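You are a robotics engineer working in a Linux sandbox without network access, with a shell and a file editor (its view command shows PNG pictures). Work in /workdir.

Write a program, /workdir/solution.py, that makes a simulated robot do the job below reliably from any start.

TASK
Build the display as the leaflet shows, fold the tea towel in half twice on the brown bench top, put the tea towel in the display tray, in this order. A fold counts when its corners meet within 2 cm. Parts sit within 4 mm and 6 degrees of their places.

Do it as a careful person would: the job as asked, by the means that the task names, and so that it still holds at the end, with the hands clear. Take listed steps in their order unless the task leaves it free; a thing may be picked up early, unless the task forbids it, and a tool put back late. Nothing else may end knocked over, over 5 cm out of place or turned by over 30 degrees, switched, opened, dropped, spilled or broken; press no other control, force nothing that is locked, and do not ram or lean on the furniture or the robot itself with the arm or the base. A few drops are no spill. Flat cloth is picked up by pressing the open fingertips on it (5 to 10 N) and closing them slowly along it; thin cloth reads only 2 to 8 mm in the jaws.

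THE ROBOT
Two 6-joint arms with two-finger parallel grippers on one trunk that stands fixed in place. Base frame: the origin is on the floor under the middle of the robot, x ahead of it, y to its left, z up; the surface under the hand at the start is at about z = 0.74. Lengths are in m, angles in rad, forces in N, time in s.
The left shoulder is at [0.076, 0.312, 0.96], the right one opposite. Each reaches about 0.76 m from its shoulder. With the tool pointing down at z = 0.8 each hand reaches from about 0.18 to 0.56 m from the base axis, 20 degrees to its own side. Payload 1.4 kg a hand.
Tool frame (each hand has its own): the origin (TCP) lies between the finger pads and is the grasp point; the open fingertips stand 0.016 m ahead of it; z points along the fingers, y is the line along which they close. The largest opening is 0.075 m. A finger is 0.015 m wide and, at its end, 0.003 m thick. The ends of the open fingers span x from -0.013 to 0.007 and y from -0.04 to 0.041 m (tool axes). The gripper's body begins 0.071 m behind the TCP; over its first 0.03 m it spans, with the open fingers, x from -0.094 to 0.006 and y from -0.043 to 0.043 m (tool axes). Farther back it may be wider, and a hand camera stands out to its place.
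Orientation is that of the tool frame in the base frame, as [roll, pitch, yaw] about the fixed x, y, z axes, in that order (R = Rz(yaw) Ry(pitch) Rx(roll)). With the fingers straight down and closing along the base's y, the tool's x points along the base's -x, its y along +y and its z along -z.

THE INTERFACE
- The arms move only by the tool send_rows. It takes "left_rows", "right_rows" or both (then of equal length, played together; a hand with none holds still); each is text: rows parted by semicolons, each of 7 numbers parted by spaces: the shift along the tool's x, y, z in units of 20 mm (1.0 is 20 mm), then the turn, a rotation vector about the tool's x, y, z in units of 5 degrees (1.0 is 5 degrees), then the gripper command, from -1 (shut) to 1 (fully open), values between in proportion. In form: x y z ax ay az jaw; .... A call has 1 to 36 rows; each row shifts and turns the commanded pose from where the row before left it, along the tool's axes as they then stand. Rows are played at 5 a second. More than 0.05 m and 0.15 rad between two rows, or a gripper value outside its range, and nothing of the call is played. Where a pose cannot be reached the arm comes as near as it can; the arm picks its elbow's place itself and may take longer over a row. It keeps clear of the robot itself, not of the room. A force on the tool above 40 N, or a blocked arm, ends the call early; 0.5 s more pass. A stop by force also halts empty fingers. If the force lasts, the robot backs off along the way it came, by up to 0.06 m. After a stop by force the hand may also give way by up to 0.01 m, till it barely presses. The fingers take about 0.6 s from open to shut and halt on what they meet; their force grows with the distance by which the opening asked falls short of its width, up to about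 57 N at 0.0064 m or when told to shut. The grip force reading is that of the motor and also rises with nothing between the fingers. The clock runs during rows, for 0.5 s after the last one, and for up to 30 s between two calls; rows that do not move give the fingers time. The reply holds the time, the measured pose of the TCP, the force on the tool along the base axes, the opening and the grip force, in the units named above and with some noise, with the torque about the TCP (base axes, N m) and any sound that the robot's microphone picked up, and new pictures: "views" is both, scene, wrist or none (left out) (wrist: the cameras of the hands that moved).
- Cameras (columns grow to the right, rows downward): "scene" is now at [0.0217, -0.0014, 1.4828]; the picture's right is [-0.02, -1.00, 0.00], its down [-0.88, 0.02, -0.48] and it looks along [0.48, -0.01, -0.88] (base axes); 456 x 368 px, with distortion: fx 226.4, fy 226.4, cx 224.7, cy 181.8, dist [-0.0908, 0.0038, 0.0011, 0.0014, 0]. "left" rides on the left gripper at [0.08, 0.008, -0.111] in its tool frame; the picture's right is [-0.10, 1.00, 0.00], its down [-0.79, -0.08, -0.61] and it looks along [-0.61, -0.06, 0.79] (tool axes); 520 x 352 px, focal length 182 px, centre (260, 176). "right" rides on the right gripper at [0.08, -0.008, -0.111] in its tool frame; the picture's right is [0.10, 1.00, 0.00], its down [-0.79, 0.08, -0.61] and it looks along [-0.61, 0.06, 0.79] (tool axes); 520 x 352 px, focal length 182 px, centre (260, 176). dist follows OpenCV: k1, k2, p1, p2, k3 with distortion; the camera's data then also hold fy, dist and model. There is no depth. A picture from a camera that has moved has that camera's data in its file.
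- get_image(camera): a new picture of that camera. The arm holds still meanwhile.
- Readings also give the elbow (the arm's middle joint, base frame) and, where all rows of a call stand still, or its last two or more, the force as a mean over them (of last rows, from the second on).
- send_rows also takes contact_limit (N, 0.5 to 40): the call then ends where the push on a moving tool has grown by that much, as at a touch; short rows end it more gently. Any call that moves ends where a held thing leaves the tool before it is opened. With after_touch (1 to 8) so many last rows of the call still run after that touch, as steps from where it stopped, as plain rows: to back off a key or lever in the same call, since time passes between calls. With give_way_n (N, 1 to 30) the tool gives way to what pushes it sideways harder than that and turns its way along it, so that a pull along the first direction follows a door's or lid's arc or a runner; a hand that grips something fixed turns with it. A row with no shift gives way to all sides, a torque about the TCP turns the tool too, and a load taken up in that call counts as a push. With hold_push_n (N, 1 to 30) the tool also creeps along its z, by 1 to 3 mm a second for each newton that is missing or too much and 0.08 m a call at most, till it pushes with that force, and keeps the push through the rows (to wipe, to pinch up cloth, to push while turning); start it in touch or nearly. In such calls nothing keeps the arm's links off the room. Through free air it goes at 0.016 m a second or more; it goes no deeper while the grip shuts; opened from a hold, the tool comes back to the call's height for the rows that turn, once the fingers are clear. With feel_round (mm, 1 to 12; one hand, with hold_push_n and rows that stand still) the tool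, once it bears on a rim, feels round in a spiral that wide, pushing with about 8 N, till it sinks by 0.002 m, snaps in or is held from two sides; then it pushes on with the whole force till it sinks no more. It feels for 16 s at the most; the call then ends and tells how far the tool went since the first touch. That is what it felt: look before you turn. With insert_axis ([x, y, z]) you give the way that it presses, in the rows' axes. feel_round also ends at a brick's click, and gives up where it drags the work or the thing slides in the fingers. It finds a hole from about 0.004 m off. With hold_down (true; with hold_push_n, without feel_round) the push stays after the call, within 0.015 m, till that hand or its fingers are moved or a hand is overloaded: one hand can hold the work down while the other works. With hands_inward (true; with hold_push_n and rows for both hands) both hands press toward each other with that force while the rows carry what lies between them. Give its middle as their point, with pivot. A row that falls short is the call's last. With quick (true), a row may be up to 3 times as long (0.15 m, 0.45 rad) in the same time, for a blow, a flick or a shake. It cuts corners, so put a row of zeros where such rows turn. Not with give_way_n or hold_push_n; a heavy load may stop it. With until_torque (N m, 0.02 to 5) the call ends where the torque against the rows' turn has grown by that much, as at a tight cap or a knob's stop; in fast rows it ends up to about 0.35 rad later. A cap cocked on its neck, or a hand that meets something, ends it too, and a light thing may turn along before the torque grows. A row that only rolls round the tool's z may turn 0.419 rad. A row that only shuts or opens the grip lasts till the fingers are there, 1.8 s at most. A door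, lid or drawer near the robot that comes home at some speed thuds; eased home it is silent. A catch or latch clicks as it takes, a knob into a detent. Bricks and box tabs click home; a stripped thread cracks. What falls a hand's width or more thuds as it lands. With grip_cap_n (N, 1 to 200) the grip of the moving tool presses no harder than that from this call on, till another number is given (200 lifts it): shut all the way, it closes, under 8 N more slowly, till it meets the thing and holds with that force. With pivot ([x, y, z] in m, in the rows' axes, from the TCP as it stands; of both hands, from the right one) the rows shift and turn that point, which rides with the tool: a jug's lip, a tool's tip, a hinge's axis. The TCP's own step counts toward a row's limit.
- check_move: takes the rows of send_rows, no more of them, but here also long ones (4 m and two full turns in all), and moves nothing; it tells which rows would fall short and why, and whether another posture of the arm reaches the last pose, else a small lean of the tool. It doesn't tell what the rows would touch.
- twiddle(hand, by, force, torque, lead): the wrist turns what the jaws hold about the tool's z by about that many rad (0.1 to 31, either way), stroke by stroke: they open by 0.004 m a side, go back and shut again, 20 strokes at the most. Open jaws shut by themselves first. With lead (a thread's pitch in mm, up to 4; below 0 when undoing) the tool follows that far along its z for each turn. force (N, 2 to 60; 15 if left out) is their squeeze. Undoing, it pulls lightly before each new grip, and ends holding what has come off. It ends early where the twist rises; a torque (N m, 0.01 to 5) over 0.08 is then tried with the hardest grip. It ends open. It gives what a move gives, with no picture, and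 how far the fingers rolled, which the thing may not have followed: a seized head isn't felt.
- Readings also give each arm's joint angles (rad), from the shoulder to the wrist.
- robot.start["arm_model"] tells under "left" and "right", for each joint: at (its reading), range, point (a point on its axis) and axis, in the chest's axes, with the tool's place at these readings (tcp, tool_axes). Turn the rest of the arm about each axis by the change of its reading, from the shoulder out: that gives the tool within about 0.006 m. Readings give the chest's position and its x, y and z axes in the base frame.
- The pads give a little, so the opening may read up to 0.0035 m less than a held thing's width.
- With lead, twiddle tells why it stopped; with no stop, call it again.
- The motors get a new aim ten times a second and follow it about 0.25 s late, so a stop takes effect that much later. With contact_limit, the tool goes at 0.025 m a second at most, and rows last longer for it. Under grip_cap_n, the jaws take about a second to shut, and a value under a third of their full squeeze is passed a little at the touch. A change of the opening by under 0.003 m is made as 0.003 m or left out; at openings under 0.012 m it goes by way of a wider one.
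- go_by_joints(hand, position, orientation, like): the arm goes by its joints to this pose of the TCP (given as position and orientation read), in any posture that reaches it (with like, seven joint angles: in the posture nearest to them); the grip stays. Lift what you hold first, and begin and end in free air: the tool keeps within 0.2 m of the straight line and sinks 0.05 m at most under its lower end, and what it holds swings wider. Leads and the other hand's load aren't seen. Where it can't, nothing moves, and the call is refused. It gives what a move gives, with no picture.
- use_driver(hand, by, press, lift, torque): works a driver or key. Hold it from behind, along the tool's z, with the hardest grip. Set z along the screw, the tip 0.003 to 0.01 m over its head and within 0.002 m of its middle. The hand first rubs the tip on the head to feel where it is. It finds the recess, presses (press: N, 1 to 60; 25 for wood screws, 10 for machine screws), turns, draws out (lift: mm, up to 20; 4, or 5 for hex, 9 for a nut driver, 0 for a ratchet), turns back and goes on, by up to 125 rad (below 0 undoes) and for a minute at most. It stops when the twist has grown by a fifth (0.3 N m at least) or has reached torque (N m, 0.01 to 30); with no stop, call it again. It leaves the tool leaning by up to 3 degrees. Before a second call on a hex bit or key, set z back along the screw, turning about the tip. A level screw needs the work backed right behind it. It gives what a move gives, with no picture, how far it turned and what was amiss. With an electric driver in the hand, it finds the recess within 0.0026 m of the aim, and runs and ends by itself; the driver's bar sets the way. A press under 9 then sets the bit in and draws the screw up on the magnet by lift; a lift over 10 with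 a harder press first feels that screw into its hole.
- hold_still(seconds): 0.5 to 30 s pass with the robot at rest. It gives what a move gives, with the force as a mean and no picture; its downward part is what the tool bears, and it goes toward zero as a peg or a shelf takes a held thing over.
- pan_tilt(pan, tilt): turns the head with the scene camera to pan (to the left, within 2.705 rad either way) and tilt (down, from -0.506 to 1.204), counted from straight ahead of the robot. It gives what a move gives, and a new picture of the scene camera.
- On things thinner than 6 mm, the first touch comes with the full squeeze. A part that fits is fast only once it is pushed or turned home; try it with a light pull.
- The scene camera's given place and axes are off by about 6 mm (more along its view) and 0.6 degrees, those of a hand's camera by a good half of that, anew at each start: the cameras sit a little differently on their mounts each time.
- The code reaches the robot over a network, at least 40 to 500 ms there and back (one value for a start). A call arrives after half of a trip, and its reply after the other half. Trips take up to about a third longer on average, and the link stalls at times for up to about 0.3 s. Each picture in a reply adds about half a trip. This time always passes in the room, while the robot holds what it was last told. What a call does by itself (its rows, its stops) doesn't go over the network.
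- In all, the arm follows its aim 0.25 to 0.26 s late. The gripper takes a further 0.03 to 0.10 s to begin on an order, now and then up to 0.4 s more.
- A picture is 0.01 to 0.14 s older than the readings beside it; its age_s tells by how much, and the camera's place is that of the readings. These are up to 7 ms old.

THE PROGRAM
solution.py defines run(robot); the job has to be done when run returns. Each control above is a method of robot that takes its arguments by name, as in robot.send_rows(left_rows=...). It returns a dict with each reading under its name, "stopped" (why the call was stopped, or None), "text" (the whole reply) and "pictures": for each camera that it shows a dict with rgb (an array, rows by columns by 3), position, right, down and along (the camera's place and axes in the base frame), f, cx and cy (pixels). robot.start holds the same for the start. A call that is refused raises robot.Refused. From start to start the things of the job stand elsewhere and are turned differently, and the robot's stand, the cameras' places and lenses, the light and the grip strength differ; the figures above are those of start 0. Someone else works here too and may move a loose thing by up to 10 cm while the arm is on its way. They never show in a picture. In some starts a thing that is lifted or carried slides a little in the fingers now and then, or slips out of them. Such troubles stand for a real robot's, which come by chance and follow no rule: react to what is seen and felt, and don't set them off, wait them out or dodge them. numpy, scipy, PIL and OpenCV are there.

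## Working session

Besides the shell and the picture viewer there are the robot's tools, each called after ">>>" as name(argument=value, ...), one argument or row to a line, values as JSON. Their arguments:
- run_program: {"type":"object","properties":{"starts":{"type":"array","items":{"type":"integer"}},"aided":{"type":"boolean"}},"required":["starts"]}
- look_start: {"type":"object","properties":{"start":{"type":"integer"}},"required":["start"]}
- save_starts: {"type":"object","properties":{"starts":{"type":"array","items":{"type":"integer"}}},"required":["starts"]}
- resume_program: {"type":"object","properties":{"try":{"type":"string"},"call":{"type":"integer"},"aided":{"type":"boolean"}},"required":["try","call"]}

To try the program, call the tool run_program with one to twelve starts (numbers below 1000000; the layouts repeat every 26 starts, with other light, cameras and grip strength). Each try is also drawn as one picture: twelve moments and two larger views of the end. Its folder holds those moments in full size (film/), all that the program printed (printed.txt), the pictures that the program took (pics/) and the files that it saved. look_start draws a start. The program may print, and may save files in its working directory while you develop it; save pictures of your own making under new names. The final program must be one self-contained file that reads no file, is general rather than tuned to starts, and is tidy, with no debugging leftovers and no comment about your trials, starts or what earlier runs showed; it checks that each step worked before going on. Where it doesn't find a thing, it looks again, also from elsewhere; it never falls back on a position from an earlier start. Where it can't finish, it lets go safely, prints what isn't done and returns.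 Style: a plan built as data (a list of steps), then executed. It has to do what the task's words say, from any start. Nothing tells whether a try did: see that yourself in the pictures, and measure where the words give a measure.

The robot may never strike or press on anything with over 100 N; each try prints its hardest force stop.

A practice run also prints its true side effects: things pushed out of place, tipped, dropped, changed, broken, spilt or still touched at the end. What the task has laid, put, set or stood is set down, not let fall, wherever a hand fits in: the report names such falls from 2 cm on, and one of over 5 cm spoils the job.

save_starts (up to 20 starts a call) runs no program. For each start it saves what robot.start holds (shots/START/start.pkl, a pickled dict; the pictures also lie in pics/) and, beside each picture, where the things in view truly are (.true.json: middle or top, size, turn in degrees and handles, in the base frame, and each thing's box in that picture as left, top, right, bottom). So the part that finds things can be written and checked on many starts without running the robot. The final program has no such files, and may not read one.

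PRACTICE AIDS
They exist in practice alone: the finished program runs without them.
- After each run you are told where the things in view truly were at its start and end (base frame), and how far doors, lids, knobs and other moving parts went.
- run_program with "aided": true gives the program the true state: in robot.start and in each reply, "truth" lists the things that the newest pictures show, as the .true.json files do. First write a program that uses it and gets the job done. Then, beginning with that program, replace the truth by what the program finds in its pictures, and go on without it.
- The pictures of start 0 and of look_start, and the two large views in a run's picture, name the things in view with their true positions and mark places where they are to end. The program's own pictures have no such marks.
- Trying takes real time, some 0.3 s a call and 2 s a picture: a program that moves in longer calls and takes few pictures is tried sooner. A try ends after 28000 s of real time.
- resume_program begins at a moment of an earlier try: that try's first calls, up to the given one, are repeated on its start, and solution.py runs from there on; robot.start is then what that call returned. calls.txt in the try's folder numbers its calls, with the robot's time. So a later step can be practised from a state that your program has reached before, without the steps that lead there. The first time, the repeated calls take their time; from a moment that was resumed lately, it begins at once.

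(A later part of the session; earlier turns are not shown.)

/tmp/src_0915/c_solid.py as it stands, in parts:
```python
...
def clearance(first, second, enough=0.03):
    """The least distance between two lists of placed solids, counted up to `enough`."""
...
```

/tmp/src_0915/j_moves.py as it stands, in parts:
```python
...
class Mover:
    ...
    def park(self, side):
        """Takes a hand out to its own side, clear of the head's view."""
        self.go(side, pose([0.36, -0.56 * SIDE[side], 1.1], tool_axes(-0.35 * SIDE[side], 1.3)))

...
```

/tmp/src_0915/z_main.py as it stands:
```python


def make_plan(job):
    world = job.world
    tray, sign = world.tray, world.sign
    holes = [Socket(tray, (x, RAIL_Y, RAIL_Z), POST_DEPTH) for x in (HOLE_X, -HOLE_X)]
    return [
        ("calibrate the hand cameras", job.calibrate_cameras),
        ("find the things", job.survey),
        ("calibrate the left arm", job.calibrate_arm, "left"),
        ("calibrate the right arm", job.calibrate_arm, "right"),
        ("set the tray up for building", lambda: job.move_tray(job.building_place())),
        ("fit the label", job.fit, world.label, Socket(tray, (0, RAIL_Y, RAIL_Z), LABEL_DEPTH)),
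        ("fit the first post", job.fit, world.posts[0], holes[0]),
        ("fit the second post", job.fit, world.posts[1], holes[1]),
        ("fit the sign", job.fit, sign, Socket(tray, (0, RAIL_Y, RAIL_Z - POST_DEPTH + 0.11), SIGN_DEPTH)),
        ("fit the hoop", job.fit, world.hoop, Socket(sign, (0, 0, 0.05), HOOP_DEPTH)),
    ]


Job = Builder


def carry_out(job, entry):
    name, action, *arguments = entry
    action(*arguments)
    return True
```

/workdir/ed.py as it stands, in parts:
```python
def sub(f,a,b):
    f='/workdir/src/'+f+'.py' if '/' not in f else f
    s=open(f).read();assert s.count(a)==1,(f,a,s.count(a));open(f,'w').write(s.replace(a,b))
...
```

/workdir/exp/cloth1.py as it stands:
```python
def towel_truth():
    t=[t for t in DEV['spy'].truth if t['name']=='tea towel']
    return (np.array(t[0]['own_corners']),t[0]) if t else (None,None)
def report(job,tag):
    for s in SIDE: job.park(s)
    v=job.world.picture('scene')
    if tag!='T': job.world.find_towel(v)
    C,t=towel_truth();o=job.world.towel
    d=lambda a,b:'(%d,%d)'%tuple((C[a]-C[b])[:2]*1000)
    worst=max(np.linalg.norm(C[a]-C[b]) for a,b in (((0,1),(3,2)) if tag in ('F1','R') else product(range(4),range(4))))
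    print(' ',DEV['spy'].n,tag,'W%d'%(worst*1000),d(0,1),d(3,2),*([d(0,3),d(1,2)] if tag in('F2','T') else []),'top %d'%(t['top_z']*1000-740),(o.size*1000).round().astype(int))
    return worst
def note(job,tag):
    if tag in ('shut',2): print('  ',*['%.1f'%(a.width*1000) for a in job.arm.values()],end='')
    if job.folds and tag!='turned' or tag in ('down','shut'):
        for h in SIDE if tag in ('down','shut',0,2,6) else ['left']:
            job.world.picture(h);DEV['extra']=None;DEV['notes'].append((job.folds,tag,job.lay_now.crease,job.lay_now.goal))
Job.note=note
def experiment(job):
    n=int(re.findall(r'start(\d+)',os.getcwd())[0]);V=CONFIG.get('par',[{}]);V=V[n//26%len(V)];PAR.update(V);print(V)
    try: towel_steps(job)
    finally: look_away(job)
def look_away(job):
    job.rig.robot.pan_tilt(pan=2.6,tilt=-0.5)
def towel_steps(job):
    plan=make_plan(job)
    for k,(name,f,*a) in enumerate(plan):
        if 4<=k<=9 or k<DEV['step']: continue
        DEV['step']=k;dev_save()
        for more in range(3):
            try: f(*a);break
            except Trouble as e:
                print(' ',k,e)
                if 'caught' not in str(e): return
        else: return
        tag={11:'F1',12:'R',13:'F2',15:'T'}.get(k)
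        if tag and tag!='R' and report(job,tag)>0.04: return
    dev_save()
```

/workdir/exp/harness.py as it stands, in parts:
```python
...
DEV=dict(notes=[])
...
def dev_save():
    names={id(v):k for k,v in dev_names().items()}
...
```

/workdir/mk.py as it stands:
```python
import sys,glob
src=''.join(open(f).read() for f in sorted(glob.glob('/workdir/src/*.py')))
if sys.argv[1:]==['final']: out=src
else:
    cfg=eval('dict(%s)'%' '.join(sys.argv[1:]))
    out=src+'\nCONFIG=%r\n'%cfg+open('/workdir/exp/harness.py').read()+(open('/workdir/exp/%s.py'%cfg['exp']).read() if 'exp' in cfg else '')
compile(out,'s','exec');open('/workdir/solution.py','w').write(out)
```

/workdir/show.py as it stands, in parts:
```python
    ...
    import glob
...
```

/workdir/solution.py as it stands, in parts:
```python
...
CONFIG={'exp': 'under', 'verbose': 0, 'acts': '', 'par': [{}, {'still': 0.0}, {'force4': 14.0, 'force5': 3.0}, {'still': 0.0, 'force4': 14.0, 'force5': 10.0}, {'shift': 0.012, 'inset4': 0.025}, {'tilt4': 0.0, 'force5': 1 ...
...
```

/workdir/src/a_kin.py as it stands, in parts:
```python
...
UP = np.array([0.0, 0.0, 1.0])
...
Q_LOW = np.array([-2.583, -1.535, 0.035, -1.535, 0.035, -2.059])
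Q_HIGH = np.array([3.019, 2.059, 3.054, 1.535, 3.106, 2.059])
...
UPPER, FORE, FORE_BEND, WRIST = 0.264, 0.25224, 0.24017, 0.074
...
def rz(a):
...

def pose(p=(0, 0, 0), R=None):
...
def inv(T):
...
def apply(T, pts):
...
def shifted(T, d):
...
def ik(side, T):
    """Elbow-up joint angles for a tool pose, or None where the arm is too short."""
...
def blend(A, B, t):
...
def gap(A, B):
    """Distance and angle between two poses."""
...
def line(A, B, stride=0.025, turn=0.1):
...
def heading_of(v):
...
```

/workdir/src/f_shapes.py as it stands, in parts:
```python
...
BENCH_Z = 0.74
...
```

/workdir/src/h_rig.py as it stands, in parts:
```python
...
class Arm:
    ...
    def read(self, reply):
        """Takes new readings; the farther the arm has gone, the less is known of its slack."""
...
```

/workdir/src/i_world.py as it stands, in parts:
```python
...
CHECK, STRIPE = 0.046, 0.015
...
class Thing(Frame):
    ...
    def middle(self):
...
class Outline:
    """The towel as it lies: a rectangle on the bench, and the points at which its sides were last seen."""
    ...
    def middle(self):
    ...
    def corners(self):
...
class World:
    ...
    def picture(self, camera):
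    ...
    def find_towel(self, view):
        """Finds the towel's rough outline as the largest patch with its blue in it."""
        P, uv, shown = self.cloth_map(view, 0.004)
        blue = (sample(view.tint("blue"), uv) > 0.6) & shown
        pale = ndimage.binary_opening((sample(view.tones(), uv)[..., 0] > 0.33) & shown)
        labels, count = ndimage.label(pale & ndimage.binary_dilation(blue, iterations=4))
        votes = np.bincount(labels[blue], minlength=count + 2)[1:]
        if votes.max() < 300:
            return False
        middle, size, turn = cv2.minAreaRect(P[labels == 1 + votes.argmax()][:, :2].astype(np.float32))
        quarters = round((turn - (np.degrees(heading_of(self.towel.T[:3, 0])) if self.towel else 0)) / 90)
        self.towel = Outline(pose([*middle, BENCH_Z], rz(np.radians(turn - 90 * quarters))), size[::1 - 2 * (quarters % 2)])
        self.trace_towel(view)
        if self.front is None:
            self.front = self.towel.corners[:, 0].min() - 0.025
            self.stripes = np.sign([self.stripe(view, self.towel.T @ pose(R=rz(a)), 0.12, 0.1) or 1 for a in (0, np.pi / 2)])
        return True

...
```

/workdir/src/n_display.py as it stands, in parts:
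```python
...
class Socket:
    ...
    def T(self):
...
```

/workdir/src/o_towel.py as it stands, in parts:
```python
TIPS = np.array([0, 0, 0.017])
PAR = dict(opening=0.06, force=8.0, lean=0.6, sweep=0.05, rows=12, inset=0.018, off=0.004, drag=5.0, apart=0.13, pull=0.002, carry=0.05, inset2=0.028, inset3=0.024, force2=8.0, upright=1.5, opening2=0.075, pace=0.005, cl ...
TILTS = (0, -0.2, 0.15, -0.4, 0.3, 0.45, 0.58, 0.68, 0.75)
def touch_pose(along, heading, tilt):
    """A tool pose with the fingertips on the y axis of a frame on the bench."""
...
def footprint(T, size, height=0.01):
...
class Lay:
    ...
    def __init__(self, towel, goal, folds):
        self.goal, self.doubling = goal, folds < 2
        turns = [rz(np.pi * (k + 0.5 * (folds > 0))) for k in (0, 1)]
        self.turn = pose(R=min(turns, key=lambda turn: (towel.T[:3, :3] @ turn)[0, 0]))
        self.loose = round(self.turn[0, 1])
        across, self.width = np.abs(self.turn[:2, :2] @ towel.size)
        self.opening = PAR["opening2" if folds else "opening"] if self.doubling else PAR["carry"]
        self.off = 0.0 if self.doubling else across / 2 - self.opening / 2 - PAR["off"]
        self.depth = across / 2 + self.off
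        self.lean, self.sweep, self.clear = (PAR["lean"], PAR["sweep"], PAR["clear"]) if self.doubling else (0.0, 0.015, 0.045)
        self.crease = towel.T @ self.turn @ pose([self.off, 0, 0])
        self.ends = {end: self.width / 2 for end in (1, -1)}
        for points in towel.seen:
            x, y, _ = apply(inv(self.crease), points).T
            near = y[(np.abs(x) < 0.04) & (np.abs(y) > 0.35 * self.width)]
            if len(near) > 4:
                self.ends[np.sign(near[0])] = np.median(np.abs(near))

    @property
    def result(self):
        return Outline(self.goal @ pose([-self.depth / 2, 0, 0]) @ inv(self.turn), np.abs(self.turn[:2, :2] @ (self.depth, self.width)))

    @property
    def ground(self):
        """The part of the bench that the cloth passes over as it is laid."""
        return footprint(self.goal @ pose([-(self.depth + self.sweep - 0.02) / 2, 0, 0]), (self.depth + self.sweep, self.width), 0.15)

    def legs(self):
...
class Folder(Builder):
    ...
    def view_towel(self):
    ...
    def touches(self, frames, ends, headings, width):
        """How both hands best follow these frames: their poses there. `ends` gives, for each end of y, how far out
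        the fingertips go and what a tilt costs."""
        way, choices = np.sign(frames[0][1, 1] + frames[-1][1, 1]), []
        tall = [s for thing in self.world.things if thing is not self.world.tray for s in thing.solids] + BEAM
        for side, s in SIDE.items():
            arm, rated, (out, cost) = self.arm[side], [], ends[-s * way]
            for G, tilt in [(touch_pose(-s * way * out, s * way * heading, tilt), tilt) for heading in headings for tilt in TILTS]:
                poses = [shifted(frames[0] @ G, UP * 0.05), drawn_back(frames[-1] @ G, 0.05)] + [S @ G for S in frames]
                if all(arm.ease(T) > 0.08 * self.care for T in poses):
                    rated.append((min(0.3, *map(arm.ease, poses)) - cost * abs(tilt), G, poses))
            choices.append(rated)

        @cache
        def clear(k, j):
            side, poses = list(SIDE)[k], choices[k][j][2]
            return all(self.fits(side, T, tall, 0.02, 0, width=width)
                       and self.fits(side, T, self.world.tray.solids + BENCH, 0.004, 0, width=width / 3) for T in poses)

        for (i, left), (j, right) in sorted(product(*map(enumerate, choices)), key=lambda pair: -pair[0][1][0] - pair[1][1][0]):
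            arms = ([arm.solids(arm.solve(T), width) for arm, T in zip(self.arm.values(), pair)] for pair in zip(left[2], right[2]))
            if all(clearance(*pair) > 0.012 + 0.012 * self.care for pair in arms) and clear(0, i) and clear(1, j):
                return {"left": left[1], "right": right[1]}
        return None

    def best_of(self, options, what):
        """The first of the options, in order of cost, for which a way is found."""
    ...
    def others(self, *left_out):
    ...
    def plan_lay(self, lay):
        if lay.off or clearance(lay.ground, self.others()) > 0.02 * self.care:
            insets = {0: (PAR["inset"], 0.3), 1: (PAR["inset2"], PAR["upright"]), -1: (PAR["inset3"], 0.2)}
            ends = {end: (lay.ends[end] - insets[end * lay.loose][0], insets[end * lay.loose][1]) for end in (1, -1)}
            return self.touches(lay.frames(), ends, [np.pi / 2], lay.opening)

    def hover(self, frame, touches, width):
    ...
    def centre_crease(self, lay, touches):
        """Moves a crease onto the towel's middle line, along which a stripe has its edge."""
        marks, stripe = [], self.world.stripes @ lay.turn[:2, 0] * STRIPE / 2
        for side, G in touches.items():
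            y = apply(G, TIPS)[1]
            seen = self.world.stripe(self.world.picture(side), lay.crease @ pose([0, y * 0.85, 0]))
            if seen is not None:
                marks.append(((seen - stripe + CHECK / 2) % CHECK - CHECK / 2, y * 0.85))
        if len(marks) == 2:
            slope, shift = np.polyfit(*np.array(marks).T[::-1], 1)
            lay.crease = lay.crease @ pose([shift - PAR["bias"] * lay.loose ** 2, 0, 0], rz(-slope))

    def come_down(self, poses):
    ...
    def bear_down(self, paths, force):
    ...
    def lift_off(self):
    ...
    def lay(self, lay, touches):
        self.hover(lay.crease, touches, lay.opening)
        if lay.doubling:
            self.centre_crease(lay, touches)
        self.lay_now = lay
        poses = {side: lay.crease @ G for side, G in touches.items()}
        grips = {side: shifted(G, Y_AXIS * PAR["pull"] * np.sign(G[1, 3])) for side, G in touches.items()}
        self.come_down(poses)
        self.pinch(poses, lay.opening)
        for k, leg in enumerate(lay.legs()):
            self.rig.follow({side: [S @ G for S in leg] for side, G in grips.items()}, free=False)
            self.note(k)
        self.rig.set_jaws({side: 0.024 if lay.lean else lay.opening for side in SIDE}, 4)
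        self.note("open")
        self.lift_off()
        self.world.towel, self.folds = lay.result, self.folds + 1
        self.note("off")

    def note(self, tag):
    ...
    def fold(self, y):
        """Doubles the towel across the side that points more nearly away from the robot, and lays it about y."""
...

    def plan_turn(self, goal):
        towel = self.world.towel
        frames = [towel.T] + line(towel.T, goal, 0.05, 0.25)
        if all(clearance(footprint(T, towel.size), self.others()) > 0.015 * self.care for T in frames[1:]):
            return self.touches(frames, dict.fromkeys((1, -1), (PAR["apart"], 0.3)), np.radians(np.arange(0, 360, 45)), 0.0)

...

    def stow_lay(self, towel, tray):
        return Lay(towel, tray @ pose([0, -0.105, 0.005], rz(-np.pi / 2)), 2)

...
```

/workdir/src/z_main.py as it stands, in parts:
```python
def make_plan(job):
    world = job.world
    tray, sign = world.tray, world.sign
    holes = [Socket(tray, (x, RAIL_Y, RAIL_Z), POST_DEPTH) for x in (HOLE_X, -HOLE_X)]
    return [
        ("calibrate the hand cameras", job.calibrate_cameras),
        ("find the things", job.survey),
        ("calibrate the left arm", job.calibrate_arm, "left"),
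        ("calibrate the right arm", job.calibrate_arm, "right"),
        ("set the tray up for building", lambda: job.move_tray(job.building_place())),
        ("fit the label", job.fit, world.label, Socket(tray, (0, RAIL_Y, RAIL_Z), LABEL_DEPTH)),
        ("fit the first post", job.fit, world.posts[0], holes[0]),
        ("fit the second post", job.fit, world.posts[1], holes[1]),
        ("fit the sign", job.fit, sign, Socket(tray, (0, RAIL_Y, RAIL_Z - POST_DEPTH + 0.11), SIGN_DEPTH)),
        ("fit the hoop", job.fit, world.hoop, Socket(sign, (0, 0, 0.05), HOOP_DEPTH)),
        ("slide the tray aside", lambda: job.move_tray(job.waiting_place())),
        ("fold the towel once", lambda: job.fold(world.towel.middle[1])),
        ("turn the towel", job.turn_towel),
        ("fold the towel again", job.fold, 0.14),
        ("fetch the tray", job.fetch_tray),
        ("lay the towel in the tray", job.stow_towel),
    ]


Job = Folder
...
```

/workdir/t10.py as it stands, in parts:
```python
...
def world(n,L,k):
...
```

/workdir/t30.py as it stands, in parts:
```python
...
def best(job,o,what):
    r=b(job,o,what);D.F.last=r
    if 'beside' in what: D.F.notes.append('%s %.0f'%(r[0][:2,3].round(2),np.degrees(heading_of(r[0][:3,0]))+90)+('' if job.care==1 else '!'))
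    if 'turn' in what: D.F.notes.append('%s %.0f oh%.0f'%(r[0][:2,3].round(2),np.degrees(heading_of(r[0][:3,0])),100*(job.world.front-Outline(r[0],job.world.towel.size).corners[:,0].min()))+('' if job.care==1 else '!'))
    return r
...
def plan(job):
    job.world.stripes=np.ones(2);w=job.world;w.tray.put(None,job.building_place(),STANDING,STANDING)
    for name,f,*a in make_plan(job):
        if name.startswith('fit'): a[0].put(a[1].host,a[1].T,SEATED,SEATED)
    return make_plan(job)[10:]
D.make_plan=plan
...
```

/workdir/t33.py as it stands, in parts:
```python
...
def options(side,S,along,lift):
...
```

View /workdir/v/a.png

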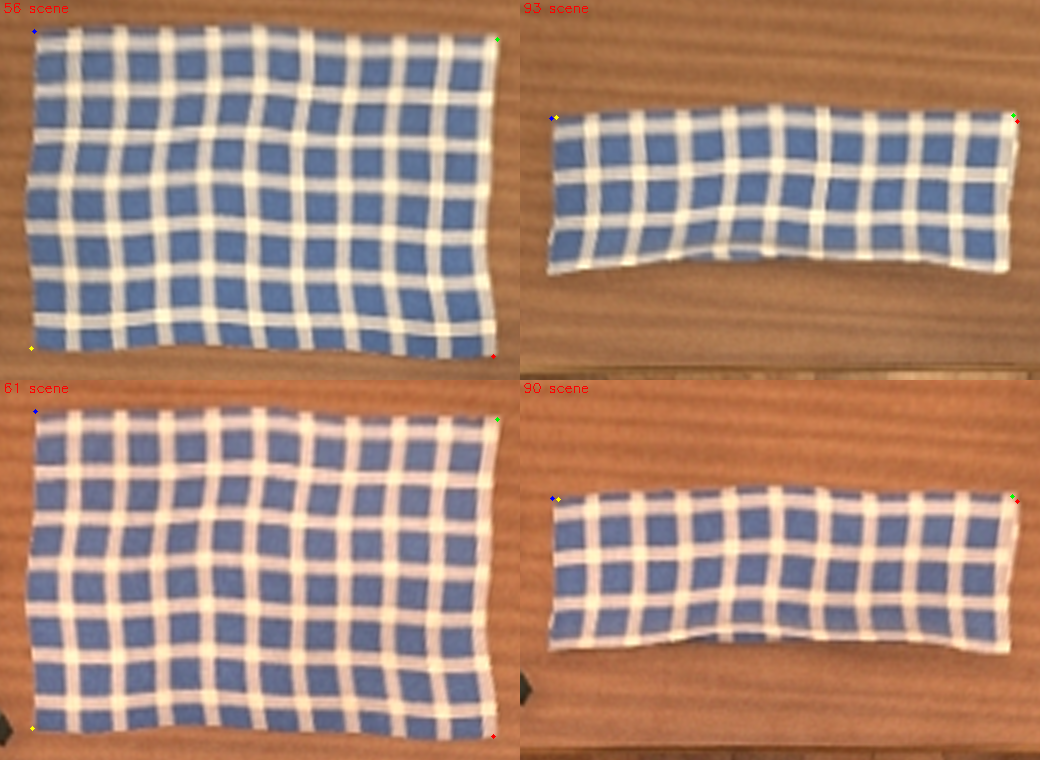

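```bash
cd /workdir && cp -r src /tmp/src_1120 && cat dry.py | head -80 && cat > t47.py <<'E'
from lib import *
def ease(side,T):
    q=ik(side,T)
    return -1 if q is None else min((q-Q_LOW).min(),(Q_HIGH-q).min(),0.5*(q[2]-FORE_BEND-0.15))
# best (ease, tilt) for a hand at a crease end, on the bench and lifted
def best(side,F,e,out,h):
    r=[]
    for hd in (1,-1):
        for t in (0,0.15,-0.15,0.3,-0.3,0.45,0.6,0.75):
            G=touch_pose(e*out,hd*np.pi/2,t)
            if min(ease(side,shifted(F@G,UP*z)) for z in (0,h))>0.08: r.append((abs(t),hd*e,t))
    return '%+d/%.2f'%min(r)[1:] if r else '   --  '
for cx,cy in ((0.34,0.06),(0.39,-0.04),(0.44,0),(0.44,0.1),(0.49,0.1),(0.54,0.03)):
    print((cx,cy),end=' ')
    for yaw in (-90,-60,-45,-30):
        F=pose([cx,cy,0.74],rz(np.radians(yaw)))
        print('|',yaw,best('left',F,1,0.142,0.23),best('right',F,-1,0.142,0.23),end=' ')
    print()
E
python3 t47.py
```

```text
"""dry.py SEED layouts... : kinematic dry run of the plan (perception replaced by truth plus noise)"""
from lib import *
from t18 import truth_world
import traceback
DEAD_BAND[:]=0;BACKLASH[:]=0
class Fake:
    Refused=Exception
    def __init__(s,job): s.job=job;s.n=0;s.rows=0;s.grip={h:0 for h in SIDE}
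def play(rig,aims,jaws=None,**o):
    rows=rig.rows_for(aims,jaws or {});F.n+=1;F.rows+=len(next(iter(rows.values())))
    for h,r in rows.items():
        a=rig.arm[h];a.aim=a.joints.q=np.clip(r[-1][:6],Q_LOW,Q_HIGH);a.jaw=r[-1][6];a.width=max((a.jaw+1)/2*OPENING,F.grip[h])
        over=np.abs(a.aim-r[-1][:6]).max()
        if over>0.02: F.notes.append('limit %s %.2f'%(h,over))
    return True
Rig.play=play;Arm.learn=lambda a:None
World.picture=lambda w,c:c;World.turn_head=lambda w,*a:'scene';World.orient_tray=lambda *a:None
World.see=lambda w,v,t:True
def wrapm(cls,name,before=None,after=None):
    f=getattr(cls,name)
    def g(*a,**k):
        if before: before(*a)
        r=f(*a,**k)
        if after: after(*a)
        return r
    setattr(cls,name,g)
def noisy(job,side,thing,grasp):
    a=job.arm[side];pads=pose(UP*PAD);d=np.clip(F.rng.normal(0,1,6),-2,2)*np.r_[.002,.0003,.002,.01,.04,.01]
    thing.local=pads@step(d)@inv(pads)@thing.local
wrapm(Job,'grip',lambda j,h,t,g:F.grip.__setitem__(h,g.width),noisy)
wrapm(Job,'drag_tray',lambda j,*a:F.grip.__setitem__('right',0.006))
wrapm(Job,'let_go',lambda j,h,*a:F.grip.__setitem__(h,0))
Entry.holds=lambda *a:True
def slide(job,part,e):
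    job.rig.move('right',e.over(0)@inv(part.local));ok=F.rng.random()<0.8
    if ok: job.rig.move('right',e.seat@inv(part.local))
    w=job.world;w.tray.local=w.tray.local@step(F.rng.normal(0,1,6)*np.r_[.002,.002,0,0,0,.01]);return ok
Job.slide_in=slide
for nm in 'pick set_down hand_over insert drag_tray'.split():
    wrapm(Job,nm,lambda j,*a,nm=nm:F.notes.append(nm[0]+''.join(x[0].upper() for x in a if isinstance(x,str))+('' if j.care==1 else '(%.1f)'%j.care)))
def dry(n,seed,first=4,last=99):
    global F
    w,job=truth_world(n);F=Fake(job);F.rng=np.random.default_rng([seed,n]);F.notes=[];t0=time.time()
    for h,a in w.arm.items():
        T=a.tool;a.joints.local=np.radians(F.rng.normal(0,1,6)*[.25,1,1.7,3,1.2,2.5]);a.joints.q=a.aim=a.solve(T);a.width=OPENING;a.jaw=1
        a.joints.parent.local=pose(F.rng.normal(0,.006,3))
    try:
        for name,f,*a in make_plan(job)[first:last+1]: F.notes.append('|');f(*a)
    except Exception as e: F.notes.append('FAIL '+repr(e)+' < '.join(f.name for f in traceback.extract_tb(e.__traceback__)[::-1][:5]))
    print(n,' '.join(F.notes),'%.0fs'%(time.time()-t0),flush=True);return job
if __name__=='__main__':
    for n in map(int,sys.argv[2:]): dry(n,int(sys.argv[1]))
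(0.34, 0.06) | -90 +1/0.45 +1/0.00 | -60 +1/0.30 -1/0.00 | -45 -1/-0.15 -1/0.00 | -30 -1/0.00 -1/0.00 
(0.39, -0.04) | -90 +1/0.75 -1/0.00 | -60    --   -1/0.00 | -45    --   -1/0.00 | -30    --   -1/0.00 
(0.44, 0) | -90    --   -1/0.15 | -60    --   -1/0.15 | -45    --   -1/0.15 | -30    --   -1/0.15 
(0.44, 0.1) | -90 +1/0.60 +1/-0.30 | -60 +1/0.60 -1/0.15 | -45 +1/0.60 -1/0.15 | -30 -1/-0.30 -1/0.15 
(0.49, 0.1) | -90 +1/0.75 -1/0.60 | -60 +1/0.75 -1/0.30 | -45 +1/0.75 -1/0.30 | -30    --   -1/0.30 
(0.54, 0.03) | -90    --   -1/0.45 | -60    --   -1/0.30 | -45    --   -1/0.30 | -30    --   -1/0.30 
```

```bash
cd /workdir && cat ed.py && python3 - <<'E'
from ed import *
f='src/o_towel.py'
s=open(f).read()
a=s.index('        self.goal, self.doubling = goal');b=s.index('    @property\n    def ground')
s=s[:a]+'''        self.goal, self.doubling = goal, folds < 2
        turns = [rz(np.pi * k) for k in (0, 1)] if self.doubling else [rz(np.pi / 2)]
        self.turn = pose(R=min(turns, key=lambda turn: (towel.T[:3, :3] @ turn)[0, 0]))
        self.loose = -round(self.turn[1, 1]) * (folds == 1)
        across, self.width = np.abs(self.turn[:2, :2] @ towel.size)
        self.opening = PAR["opening2" if folds else "opening"] if self.doubling else PAR["carry"]
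        self.off = 0.0 if self.doubling else across / 2 - self.opening / 2 - PAR["off"]
        self.depth = across / 2 + self.off
        self.lean, self.sweep, self.clear = (PAR["lean"], PAR["sweep"], PAR["clear"]) if self.doubling else (0.0, 0.015, 0.045)
        self.crease = towel.T @ self.turn @ pose([self.off, 0, 0])
        self.ends = {end: self.width / 2 for end in (1, -1)}
        for points in towel.seen:
            x, y, _ = apply(inv(self.crease), points).T
            near = y[(np.abs(x) < 0.04) & (np.abs(y) > 0.35 * self.width)]
            if len(near) > 4:
                self.ends[np.sign(near[0])] = np.median(np.abs(near))

    @property
    def result(self):
        return Outline(self.goal @ pose([-self.depth / 2, 0, 0], rz(-np.pi / 2)), (self.width, self.depth))

'''+s[b:]
s=s.replace('''self.world.stripes @ lay.turn[:2, 0] * STRIPE / 2''','''self.world.stripes[0] * lay.turn[0, 0] * STRIPE / 2''')
s=s.replace('''        self.world.towel, self.folds = lay.result, self.folds + 1
''','''        self.world.towel, self.folds = lay.result, self.folds + 1
        self.world.stripes = self.world.stripes @ lay.turn[:2, :2] @ rz(-np.pi / 2)[:2, :2]
''')
a=s.index('    def plan_turn');b=s.index('    def stow_lay')
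s=s[:a]+'''    def plan_turn(self, goal, spot):
        towel = self.world.towel
        frames = [towel.T] + line(towel.T, goal, 0.05, 0.25)
        if all(clearance(footprint(T, towel.size), self.others()) > 0.015 * self.care for T in frames[1:]):
            across = pose(R=rz(heading_of(spot) - np.pi / 2))
            touches = self.touches([T @ across for T in frames], dict.fromkeys((1, -1), (np.hypot(*spot), 0.3)),
                                   np.radians(np.arange(0, 360, 45)), 0.0)
            return touches and {side: across @ G for side, G in touches.items()}

    def turn_towel(self):
        """Slides the towel round under the fingertips, so that both hands can reach the ends of its next crease."""
        self.view_towel()
        towel, front = self.world.towel, self.world.front
        options, (a, b) = [], PAR["spot2" if self.folds else "spot"]
        for yaw, x, y in product(np.radians([-180, -162, -18, 0, 18, 162]), max(0.33, front + towel.size[0] / 2 - 0.08) + np.arange(6) * 0.025,
                                 (-0.08, -0.04, 0, 0.04, 0.08)):
            goal = pose([x, y, BENCH_Z], rz(yaw))
            overhang = max(0, front - Outline(goal, towel.size).corners[:, 0].min())
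            half = blend(towel.T, goal, 0.5)
            spot = max(((a, b), (-a, b)), key=lambda spot: abs(half[1, :2] @ spot))
            options.append((2 * overhang + gap(towel.T, goal) @ np.array([0.5, 0.05]) + 2 * abs(y) + 4 * max(0, x - 0.43),
                            self.plan_turn, goal, spot))
        goal, _, touches = self.best_of(options, "turn the towel")
        self.hover(towel.T, touches, 0.0)
        self.come_down({side: towel.T @ G for side, G in touches.items()})
        frames = [towel.T] * 3 + line(towel.T, goal, 0.012, 0.07) + [goal]
        self.bear_down({side: [S @ G for S in frames] for side, G in touches.items()}, PAR["drag"])
        self.world.towel = Outline(goal, towel.size)
        self.note("turned")
        self.lift_off()

'''+s[b:]
s=s.replace('bias=0.0)','bias=0.0, spot=(0.11, 0.11), spot2=(0.11, 0.06), pull2=0.002)')
s=s.replace('PAR["pull"] * np.sign','PAR["pull2" if self.folds else "pull"] * np.sign')
s=s.replace('''        way, choices = np.sign(frames[0][1, 1] + frames[-1][1, 1]), []''','''        way, choices = np.sign(frames[0][1, 1] + frames[-1][1, 1]), []''')
open(f,'w').write(s)
f='src/i_world.py'
s=open(f).read()
s=s.replace('if self.towel else 0)) / 90)','if self.towel else 90)) / 90)')
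open(f,'w').write(s)
f='src/z_main.py'
s=open(f).read()
s=s.replace('''        ("fold the towel once", lambda: job.fold(world.towel.middle[1])),
        ("turn the towel", job.turn_towel),
        ("fold the towel again", job.fold, 0.14),''','''        ("turn the towel", job.turn_towel),
        ("fold the towel once", job.fold, 0.0),
        ("turn the doubled towel", job.turn_towel),
        ("fold the towel again", job.fold, 0.1),''')
open(f,'w').write(s)
E
grep -n "towel" src/[a-nz]*.py | grep -v "^src/i_world" ; grep -n -i "towel" t18.py
```

```text
def sub(f,a,b):
    f='/workdir/src/'+f+'.py' if '/' not in f else f
    s=open(f).read();assert s.count(a)==1,(f,a,s.count(a));open(f,'w').write(s.replace(a,b))
def between(f,a,b,new):
    f='/workdir/src/'+f+'.py' if '/' not in f else f
    s=open(f).read();i=s.index(a);j=s.index(b,i+1) if b else len(s);open(f,'w').write(s[:i]+new+s[j:])
src/k_survey.py:38:        if world.towel is None and not world.find_towel(view):
src/k_survey.py:40:        middle = world.towel.middle
src/k_survey.py:51:        return [thing.name for thing in self.world.things[1:] if not thing.known] + ["towel"] * (self.world.towel is None)
src/n_display.py:71:        """Poses that slide the tray to a goal, swerving to the right round the towel."""
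src/n_display.py:72:        tray, towel = self.world.tray, self.world.towel.corners
src/n_display.py:75:        edge = towel[:, 1].min() - 0.02
src/n_display.py:110:        towel = self.world.towel.corners
src/n_display.py:111:        return pose([max(0.36, towel[:, 0].min() + 0.09), towel[:, 1].min() - 0.06 - RAIL_Y, BENCH_Z])
src/n_display.py:146:        near = self.world.towel.corners[:, 0].min() + 0.02 + 0.3 * np.ptp(part.shape.corners, axis=0).max()
src/z_main.py:19:        ("turn the towel", job.turn_towel),
src/z_main.py:20:        ("fold the towel once", job.fold, 0.0),
src/z_main.py:21:        ("turn the doubled towel", job.turn_towel),
src/z_main.py:22:        ("fold the towel again", job.fold, 0.1),
src/z_main.py:24:        ("lay the towel in the tray", job.stow_towel),
10:    C=np.array(tr['tea towel']['own_corners']);w.towel=Outline(pose([*C.mean(0)[:2],BENCH_Z],rz(heading_of(C[1]-C[0]))),(0.317,0.461));w.front=C[:,0].min()-0.025
```

```bash
cd /workdir && sed -i 's/rz(heading_of(C\[1\]-C\[0\]))),(0.317,0.461))/rz(heading_of(C[2]-C[1]))),(0.461,0.317))/' t18.py && sed -i 's/return make_plan(job)\[10:\]/return make_plan(job)[10:int(os.environ.get("LAST",99))+1]/' t30.py && python3 - <<'E'
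from ed import *
sub('/workdir/t30.py',"""if 'turn' in what: D.F.notes.append('%s %.0f oh%.0f'%""","""if 'turn' in what: D.F.notes.append(' '.join('%s%.0f'%(h[0],np.degrees(np.arccos(-G[2,2]))) for h,G in r[-1].items())+'%s %.0f oh%.0f'%""")
E
export OMP_NUM_THREADS=1 LAST=14; (python3 t30.py 0 1 2 3 4 5 6 > /tmp/a.txt &  python3 t30.py 9 11 12 15 19 21 25 > /tmp/b.txt; wait); cat /tmp/a.txt /tmp/b.txt | cut -c1-260
```

```text
0 | d | l17 r26[0.43 0.  ] 0 oh5 | [0.34 0.  ] -0 l0 r9 | l26 r0[0.43 0.  ] 0 oh-2 | [0.34 0.1 ] -0 l43 r0 8s
1 | d | l26 r43[ 0.5  -0.04] 18 oh12 | [0.38 0.  ] -0 l17 r9 | l17 r17[0.43 0.  ] 0 oh8 | [0.38 0.1 ] -0 l43 r0 2s
2 | d | FAIL Trouble('no way to turn the towel')best_of < best < turn_towel < g < dry 1s
3 | d | FAIL Trouble('no way to turn the towel')best_of < best < turn_towel < g < dry 1s
4 | d | l0 r11[0.41 0.  ] 0 oh8 | [0.35 0.  ] -0 l9 r9 | l17 r0[0.41 0.  ] 0 oh1 | [0.35 0.1 ] -0 l43 r0 7s
5 | d | l17 r9[ 0.4  -0.08] 0 oh8 | [0.34 0.  ] -0 l9 r0 | l26 r0[0.43 0.  ] 0 oh-2 | [0.34 0.1 ] -14 l26 r9 5s
6 | d | FAIL Trouble('no way to turn the towel')best_of < best < turn_towel < g < dry 1s
9 | d | l11 r0[0.4 0. ] 0 oh-2 | [0.33 0.  ] -0 l0 r9 | l17 r0[0.43 0.  ] 18 oh-9 | [0.33 0.1 ] -0 l43 r0 7s
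11 | d | l11 r17[0.44 0.  ] 0 oh1 | [0.33 0.  ] -0 l9 r9 | l0 r9[0.43 0.  ] 18 oh-3 | [0.33 0.1 ] -0 l43 r0 7s
12 | d | l0 r0[ 0.38 -0.08] 18 oh9 | [0.33 0.  ] -0 l9 r9 | l9 r0[0.43 0.  ] 18 oh-4 | [0.33 0.06] -0 l17 r26 6s
15 | d | l0 r0[0.38 0.  ] -180 oh6 | [0.33 0.  ] -0 l9 r0 | l0 r9[0.43 0.  ] 18 oh-4 | [0.33 0.1 ] -0 l43 r0 7s
19 | d | l26 r0[0.45 0.  ] 162 oh12 | [0.33 0.  ] -0 l9 r9 | l17 r0[0.42 0.  ] 0 oh3 | [0.33 0.1 ] -0 l9 r26 2s
21 | d | l17 r23[ 0.33 -0.08] 0 oh7 | [0.33 0.  ] -0 l0 r9 | l0 r0[0.36 0.  ] 18 oh-0 | [0.33 0.06] -0 l26 r9 7s
25 | d | l33 r17[0.46 0.  ] -180 oh8 | [0.34 0.  ] -0 l9 r0 | l26 r0[0.43 0.  ] 0 oh3 | [0.34 0.1 ] -0 l43 r0 2s
```

```bash
cd /workdir && python3 - <<'E'
from ed import *
sub('o_towel','''-1: (PAR["inset3"], 0.2)}''','''-1: (PAR["inset3"], PAR["upright"])}''')
sub('o_towel','upright=1.5','upright=0.6')
open('exp/cloth1.py','w').write('''def towel_truth():
    t=[t for t in DEV['spy'].truth if t['name']=='tea towel']
    return (np.array(t[0]['own_corners']),t[0]) if t else (None,None)
def report(job,tag):
    for s in SIDE: job.park(s)
    v=job.world.picture('scene')
    C,t=towel_truth();o=job.world.towel
    d=lambda a,b:'(%d,%d)'%tuple((C[a]-C[b])[:2]*1000)
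    worst=max(np.linalg.norm(C[a]-C[b]) for a,b in (((0,3),(1,2)) if tag in ('F1','R') else product(range(4),range(4))))
    print(' ',DEV['spy'].n,tag,'W%d'%(worst*1000),d(0,3),d(1,2),*([d(0,1),d(3,2)] if tag in('F2','T') else []),'top %d'%(t['top_z']*1000-740),t['lies_open'])
    return worst
def note(job,tag):
    if tag in (2,): print('  ',*['%.1f'%(a.width*1000) for a in job.arm.values()],end='')
    if job.folds and tag!='turned' or tag in ('down','shut'):
        for h in SIDE if tag in ('down','shut',0,2,6) else ['left']:
            job.world.picture(h);DEV['extra']=None;DEV['notes'].append((job.folds,tag,job.lay_now.crease,job.lay_now.goal))
        if tag in (2,5): job.world.picture('scene')
Job.note=note
def experiment(job):
    n=int(re.findall(r'start(\\d+)',os.getcwd())[0]);V=CONFIG.get('par',[{}]);V=V[n//26%len(V)];PAR.update(V);print(V)
    try: towel_steps(job)
    finally: look_away(job)
def look_away(job):
    job.rig.robot.pan_tilt(pan=2.6,tilt=-0.5)
def towel_steps(job):
    plan=make_plan(job)[:CONFIG.get('last',99)+1]
    for k,(name,f,*a) in enumerate(plan):
        if 4<=k<=9 or k<DEV['step']: continue
        DEV['step']=k;dev_save()
        for more in range(3):
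            try: f(*a);break
            except Trouble as e:
                print(' ',k,e)
                if 'caught' not in str(e): return
        else: return
        tag={12:'F1',14:'F2',16:'T'}.get(k)
        if tag and report(job,tag)>0.04: return
    DEV['step']=len(plan);dev_save()
''')
E
python3 mk.py "exp='cloth1',last=14,verbose=0,acts='',par=[{},dict(pull2=0.008,spot=(0.03,0.13)),dict(inset2=0.018,force2=12.0,spot=(0.15,0.05)),dict(pull2=0.008,inset2=0.018,swing=0.3)]"
```

```text
(no output)
```

>>> run_program(
  starts=[0,26,52,78,9,35,61,87],
  aided=true,
)

```text
start 0: the program ran to its end; ended at 341 s after 172 calls; force stops 0; side effects: none; picture: runs/035_start0/film.png
truly, at the start (base frame, m): display tray middle [0.516, -0.34, 0.754], turned -53.0 degrees; sign post middle [0.56, 0.523, 0.799], turned 166.0 degrees; sign post middle [0.549, 0.48, 0.799], turned 166.0 degrees; dark green sign middle [0.363, 0.565, 0.765], turned 139.0 degrees; cream label block middle [0.317, 0.4, 0.763], turned -12.0 degrees; little woven hoop middle [0.534, 0.417, 0.788], turned -104.0 degrees; tea towel middle [0.445, 0.11, 0.741], its own corners [[0.279, -0.123, 0.741], [0.596, -0.127, 0.745], [0.604, 0.335, 0.741], [0.287, 0.338, 0.741]], 100% lying open; brown bench top top [0.63, 0.1, 0.74], turned -90.0 degrees; display tray top [0.506, -0.348, 0.745], turned -53.0 degrees; post block middle [0.546, 0.465, 0.751], turned -104.0 degrees
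truly, at the end (base frame, m): display tray middle [0.442, -0.381, 0.754], turned -86.0 degrees; tea towel middle [0.387, 0.097, 0.745], its own corners [[0.452, -0.013, 0.741], [0.458, -0.011, 0.75], [0.455, -0.013, 0.743], [0.453, -0.015, 0.743]], 27% lying open; brown bench top top [0.63, 0.1, 0.74], turned -90.0 degrees
{}
   2.4 2.4  101 F1 W7 (4,-5) (2,-4) top 16 0.54
 [131 left] [135 left] [139 left]   3.6 3.1  171 F2 W11 (-1,2) (3,2) (-6,-2) (-2,-2) top 27 0.27
calls 172 sim 340s real 933s

start 26: the program ran to its end; ended at 368 s after 169 calls; force stops 0; side effects: none; picture: runs/035_start26/film.png
truly, at the start (base frame, m): display tray middle [0.516, -0.34, 0.754], turned -53.0 degrees; sign post middle [0.56, 0.523, 0.799], turned 166.0 degrees; sign post middle [0.549, 0.48, 0.799], turned 166.0 degrees; dark green sign middle [0.363, 0.565, 0.765], turned 139.0 degrees; cream label block middle [0.317, 0.4, 0.763], turned -12.0 degrees; little woven hoop middle [0.534, 0.417, 0.788], turned -104.0 degrees; tea towel middle [0.445, 0.11, 0.741], its own corners [[0.279, -0.123, 0.741], [0.596, -0.127, 0.745], [0.604, 0.335, 0.741], [0.287, 0.338, 0.741]], 100% lying open; brown bench top top [0.63, 0.1, 0.74], turned -90.0 degrees; display tray top [0.506, -0.348, 0.745], turned -53.0 degrees; post block middle [0.546, 0.465, 0.751], turned -104.0 degrees
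truly, at the end (base frame, m): display tray middle [0.441, -0.386, 0.754], turned -87.0 degrees; tea towel middle [0.373, 0.135, 0.745], its own corners [[0.447, 0.02, 0.741], [0.431, 0.019, 0.748], [0.45, 0.07, 0.744], [0.458, 0.032, 0.742]], 28% lying open; brown bench top top [0.63, 0.1, 0.74], turned -90.0 degrees
{'pull2': 0.008, 'spot': (0.03, 0.13)}
   2.4 2.8  102 F1 W37 (4,-10) (37,-5) top 20 0.51
 [132 left] [136 left]   3.2 3.6  168 F2 W54 (-11,-12) (-19,-51) (16,1) (8,-38) top 33 0.28
calls 169 sim 368s real 965s

start 52: the program ran to its end; ended at 359 s after 170 calls; force stops 0; side effects: none; picture: runs/035_start52/film.png
truly, at the start (base frame, m): display tray middle [0.516, -0.34, 0.754], turned -53.0 degrees; sign post middle [0.56, 0.523, 0.799], turned 166.0 degrees; sign post middle [0.549, 0.48, 0.799], turned 166.0 degrees; dark green sign middle [0.363, 0.565, 0.765], turned 139.0 degrees; cream label block middle [0.317, 0.4, 0.763], turned -12.0 degrees; little woven hoop middle [0.534, 0.417, 0.788], turned -104.0 degrees; tea towel middle [0.445, 0.11, 0.741], its own corners [[0.279, -0.123, 0.741], [0.596, -0.127, 0.745], [0.604, 0.335, 0.741], [0.287, 0.338, 0.741]], 100% lying open; brown bench top top [0.63, 0.1, 0.74], turned -90.0 degrees; display tray top [0.506, -0.348, 0.745], turned -53.0 degrees; post block middle [0.546, 0.465, 0.751], turned -104.0 degrees
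truly, at the end (base frame, m): tea towel middle [0.409, 0.124, 0.749], its own corners [[0.554, 0.09, 0.741], [0.439, 0.115, 0.741], [0.461, 0.002, 0.741], [0.458, -0.005, 0.741]], 34% lying open; brown bench top top [0.63, 0.1, 0.74], turned -90.0 degrees
{'inset2': 0.018, 'force2': 12.0, 'spot': (0.15, 0.05)}
   2.9 2.2  99 F1 W5 (-3,5) (1,5) top 20 0.54
 [129 left] [133 left] [137 left]   3.6 2.4  169 F2 W135 (96,95) (-22,113) (115,-25) (-3,-7) top 34 0.34
calls 170 sim 359s real 903s

start 78: the program ran to its end; ended at 333 s after 147 calls; force stops 0; side effects: none; picture: runs/035_start78/film.png
truly, at the start (base frame, m): display tray middle [0.516, -0.34, 0.754], turned -53.0 degrees; sign post middle [0.56, 0.523, 0.799], turned 166.0 degrees; sign post middle [0.549, 0.48, 0.799], turned 166.0 degrees; dark green sign middle [0.363, 0.565, 0.765], turned 139.0 degrees; cream label block middle [0.317, 0.4, 0.763], turned -12.0 degrees; little woven hoop middle [0.534, 0.417, 0.788], turned -104.0 degrees; tea towel middle [0.445, 0.11, 0.741], its own corners [[0.279, -0.123, 0.741], [0.596, -0.127, 0.745], [0.604, 0.335, 0.741], [0.287, 0.338, 0.741]], 100% lying open; brown bench top top [0.63, 0.1, 0.74], turned -90.0 degrees; display tray top [0.506, -0.348, 0.745], turned -53.0 degrees; post block middle [0.546, 0.465, 0.751], turned -104.0 degrees
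truly, at the end (base frame, m): tea towel middle [0.382, 0.09, 0.746], its own corners [[0.447, 0.216, 0.741], [0.444, 0.191, 0.741], [0.479, 0.173, 0.741], [0.449, 0.209, 0.741]], 29% lying open; brown bench top top [0.63, 0.1, 0.74], turned -90.0 degrees
{'pull2': 0.008, 'inset2': 0.018, 'swing': 0.3}
   2.6 2.9  88 F1 W8 (5,-5) (5,-5) top 16 0.53
   3.4 3.5  146 F2 W53 (-2,7) (-34,18) (3,24) (-29,36) top 35 0.29
calls 147 sim 333s real 879s

start 9: the program ran to its end; ended at 330 s after 151 calls; force stops 0; side effects: none; picture: runs/035_start9/film.png
truly, at the start (base frame, m): display tray middle [0.337, -0.321, 0.754], turned -95.0 degrees; sign post middle [0.419, 0.512, 0.799], turned -150.0 degrees; sign post middle [0.441, 0.473, 0.799], turned -150.0 degrees; dark green sign middle [0.247, 0.535, 0.765], turned 173.0 degrees; cream label block middle [0.482, 0.305, 0.763], turned 180.0 degrees; little woven hoop middle [0.473, 0.416, 0.788], turned -60.0 degrees; tea towel middle [0.345, 0.06, 0.741], its own corners [[0.179, -0.173, 0.741], [0.496, -0.177, 0.745], [0.504, 0.285, 0.741], [0.187, 0.288, 0.741]], 100% lying open; brown bench top top [0.53, 0.05, 0.74], turned -90.0 degrees; display tray top [0.325, -0.32, 0.745], turned -95.0 degrees; post block middle [0.448, 0.46, 0.751], turned -60.0 degrees
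truly, at the end (base frame, m): tea towel middle [0.398, 0.147, 0.751], its own corners [[0.552, 0.144, 0.741], [0.387, 0.114, 0.741], [0.442, -0.003, 0.741], [0.455, 0.019, 0.741]], 35% lying open; brown bench top top [0.53, 0.05, 0.74], turned -90.0 degrees
{}
 [73 left]   2.2 2.2  92 F1 W5 (-2,4) (0,5) top 20 0.53
   2.2 2.9  150 F2 W183 (97,124) (-54,117) (165,29) (13,22) top 42 0.35
calls 151 sim 330s real 850s

start 35: the program ran to its end; ended at 314 s after 153 calls; force stops 0; side effects: none; picture: runs/035_start35/film.png
truly, at the start (base frame, m): display tray middle [0.337, -0.321, 0.754], turned -95.0 degrees; sign post middle [0.419, 0.512, 0.799], turned -150.0 degrees; sign post middle [0.441, 0.473, 0.799], turned -150.0 degrees; dark green sign middle [0.247, 0.535, 0.765], turned 173.0 degrees; cream label block middle [0.482, 0.305, 0.763], turned 180.0 degrees; little woven hoop middle [0.473, 0.416, 0.788], turned -60.0 degrees; tea towel middle [0.345, 0.06, 0.741], its own corners [[0.179, -0.173, 0.741], [0.496, -0.177, 0.745], [0.504, 0.285, 0.741], [0.187, 0.288, 0.741]], 100% lying open; brown bench top top [0.53, 0.05, 0.74], turned -90.0 degrees; display tray top [0.325, -0.32, 0.745], turned -95.0 degrees; post block middle [0.448, 0.46, 0.751], turned -60.0 degrees
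truly, at the end (base frame, m): tea towel middle [0.385, 0.059, 0.749], its own corners [[0.396, 0.012, 0.741], [0.512, 0.075, 0.741], [0.439, 0.189, 0.743], [0.45, 0.183, 0.742]], 33% lying open; brown bench top top [0.53, 0.05, 0.74], turned -90.0 degrees
{'pull2': 0.008, 'spot': (0.03, 0.13)}
   2.5 2.7  89 F1 W2 (-1,0) (-2,0) top 19 0.53
 [118 left] [119 left]   13.2 3.2  152 F2 W182 (-53,-170) (73,-114) (-115,-63) (11,-6) top 47 0.33
calls 153 sim 314s real 826s

start 61: the program ran to its end; ended at 307 s after 162 calls; force stops 0; side effects: none; picture: runs/035_start61/film.png
truly, at the start (base frame, m): display tray middle [0.337, -0.321, 0.754], turned -95.0 degrees; sign post middle [0.419, 0.512, 0.799], turned -150.0 degrees; sign post middle [0.441, 0.473, 0.799], turned -150.0 degrees; dark green sign middle [0.247, 0.535, 0.765], turned 173.0 degrees; cream label block middle [0.482, 0.305, 0.763], turned 180.0 degrees; little woven hoop middle [0.473, 0.416, 0.788], turned -60.0 degrees; tea towel middle [0.345, 0.06, 0.741], its own corners [[0.179, -0.173, 0.741], [0.496, -0.177, 0.745], [0.504, 0.285, 0.741], [0.187, 0.288, 0.741]], 100% lying open; brown bench top top [0.53, 0.05, 0.74], turned -90.0 degrees; display tray top [0.325, -0.32, 0.745], turned -95.0 degrees; post block middle [0.448, 0.46, 0.751], turned -60.0 degrees
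truly, at the end (base frame, m): tea towel middle [0.393, 0.128, 0.75], its own corners [[0.515, 0.072, 0.741], [0.414, 0.082, 0.741], [0.447, 0.013, 0.741], [0.456, 0.001, 0.741]], 31% lying open; brown bench top top [0.53, 0.05, 0.74], turned -90.0 degrees
{'inset2': 0.018, 'force2': 12.0, 'spot': (0.15, 0.05)}
 [70 left] [71 left]   2.2 2.2  91 F1 W2 (1,1) (1,1) top 19 0.53
 [121 left] [125 left] [129 left]   4.2 2.8  161 F2 W101 (59,71) (-33,69) (101,-10) (9,-12) top 39 0.31
calls 162 sim 307s real 788s

start 87: the program ran to its end; ended at 330 s after 150 calls; force stops 0; side effects: none; picture: runs/035_start87/film.png
truly, at the start (base frame, m): display tray middle [0.337, -0.321, 0.754], turned -95.0 degrees; sign post middle [0.419, 0.512, 0.799], turned -150.0 degrees; sign post middle [0.441, 0.473, 0.799], turned -150.0 degrees; dark green sign middle [0.247, 0.535, 0.765], turned 173.0 degrees; cream label block middle [0.482, 0.305, 0.763], turned 180.0 degrees; little woven hoop middle [0.473, 0.416, 0.788], turned -60.0 degrees; tea towel middle [0.345, 0.06, 0.741], its own corners [[0.179, -0.173, 0.741], [0.496, -0.177, 0.745], [0.504, 0.285, 0.741], [0.187, 0.288, 0.741]], 100% lying open; brown bench top top [0.53, 0.05, 0.74], turned -90.0 degrees; display tray top [0.325, -0.32, 0.745], turned -95.0 degrees; post block middle [0.448, 0.46, 0.751], turned -60.0 degrees
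truly, at the end (base frame, m): tea towel middle [0.384, 0.138, 0.75], its own corners [[0.531, 0.114, 0.741], [0.395, 0.103, 0.741], [0.44, 0.022, 0.741], [0.442, 0.007, 0.741]], 33% lying open; brown bench top top [0.53, 0.05, 0.74], turned -90.0 degrees
{'pull2': 0.008, 'inset2': 0.018, 'swing': 0.3}
   2.0 2.2  87 F1 W2 (0,0) (-1,1) top 20 0.53
 [117 left]   3.2 2.4  149 F2 W139 (89,107) (-44,80) (136,11) (2,-15) top 40 0.33
calls 150 sim 330s real 847s
```

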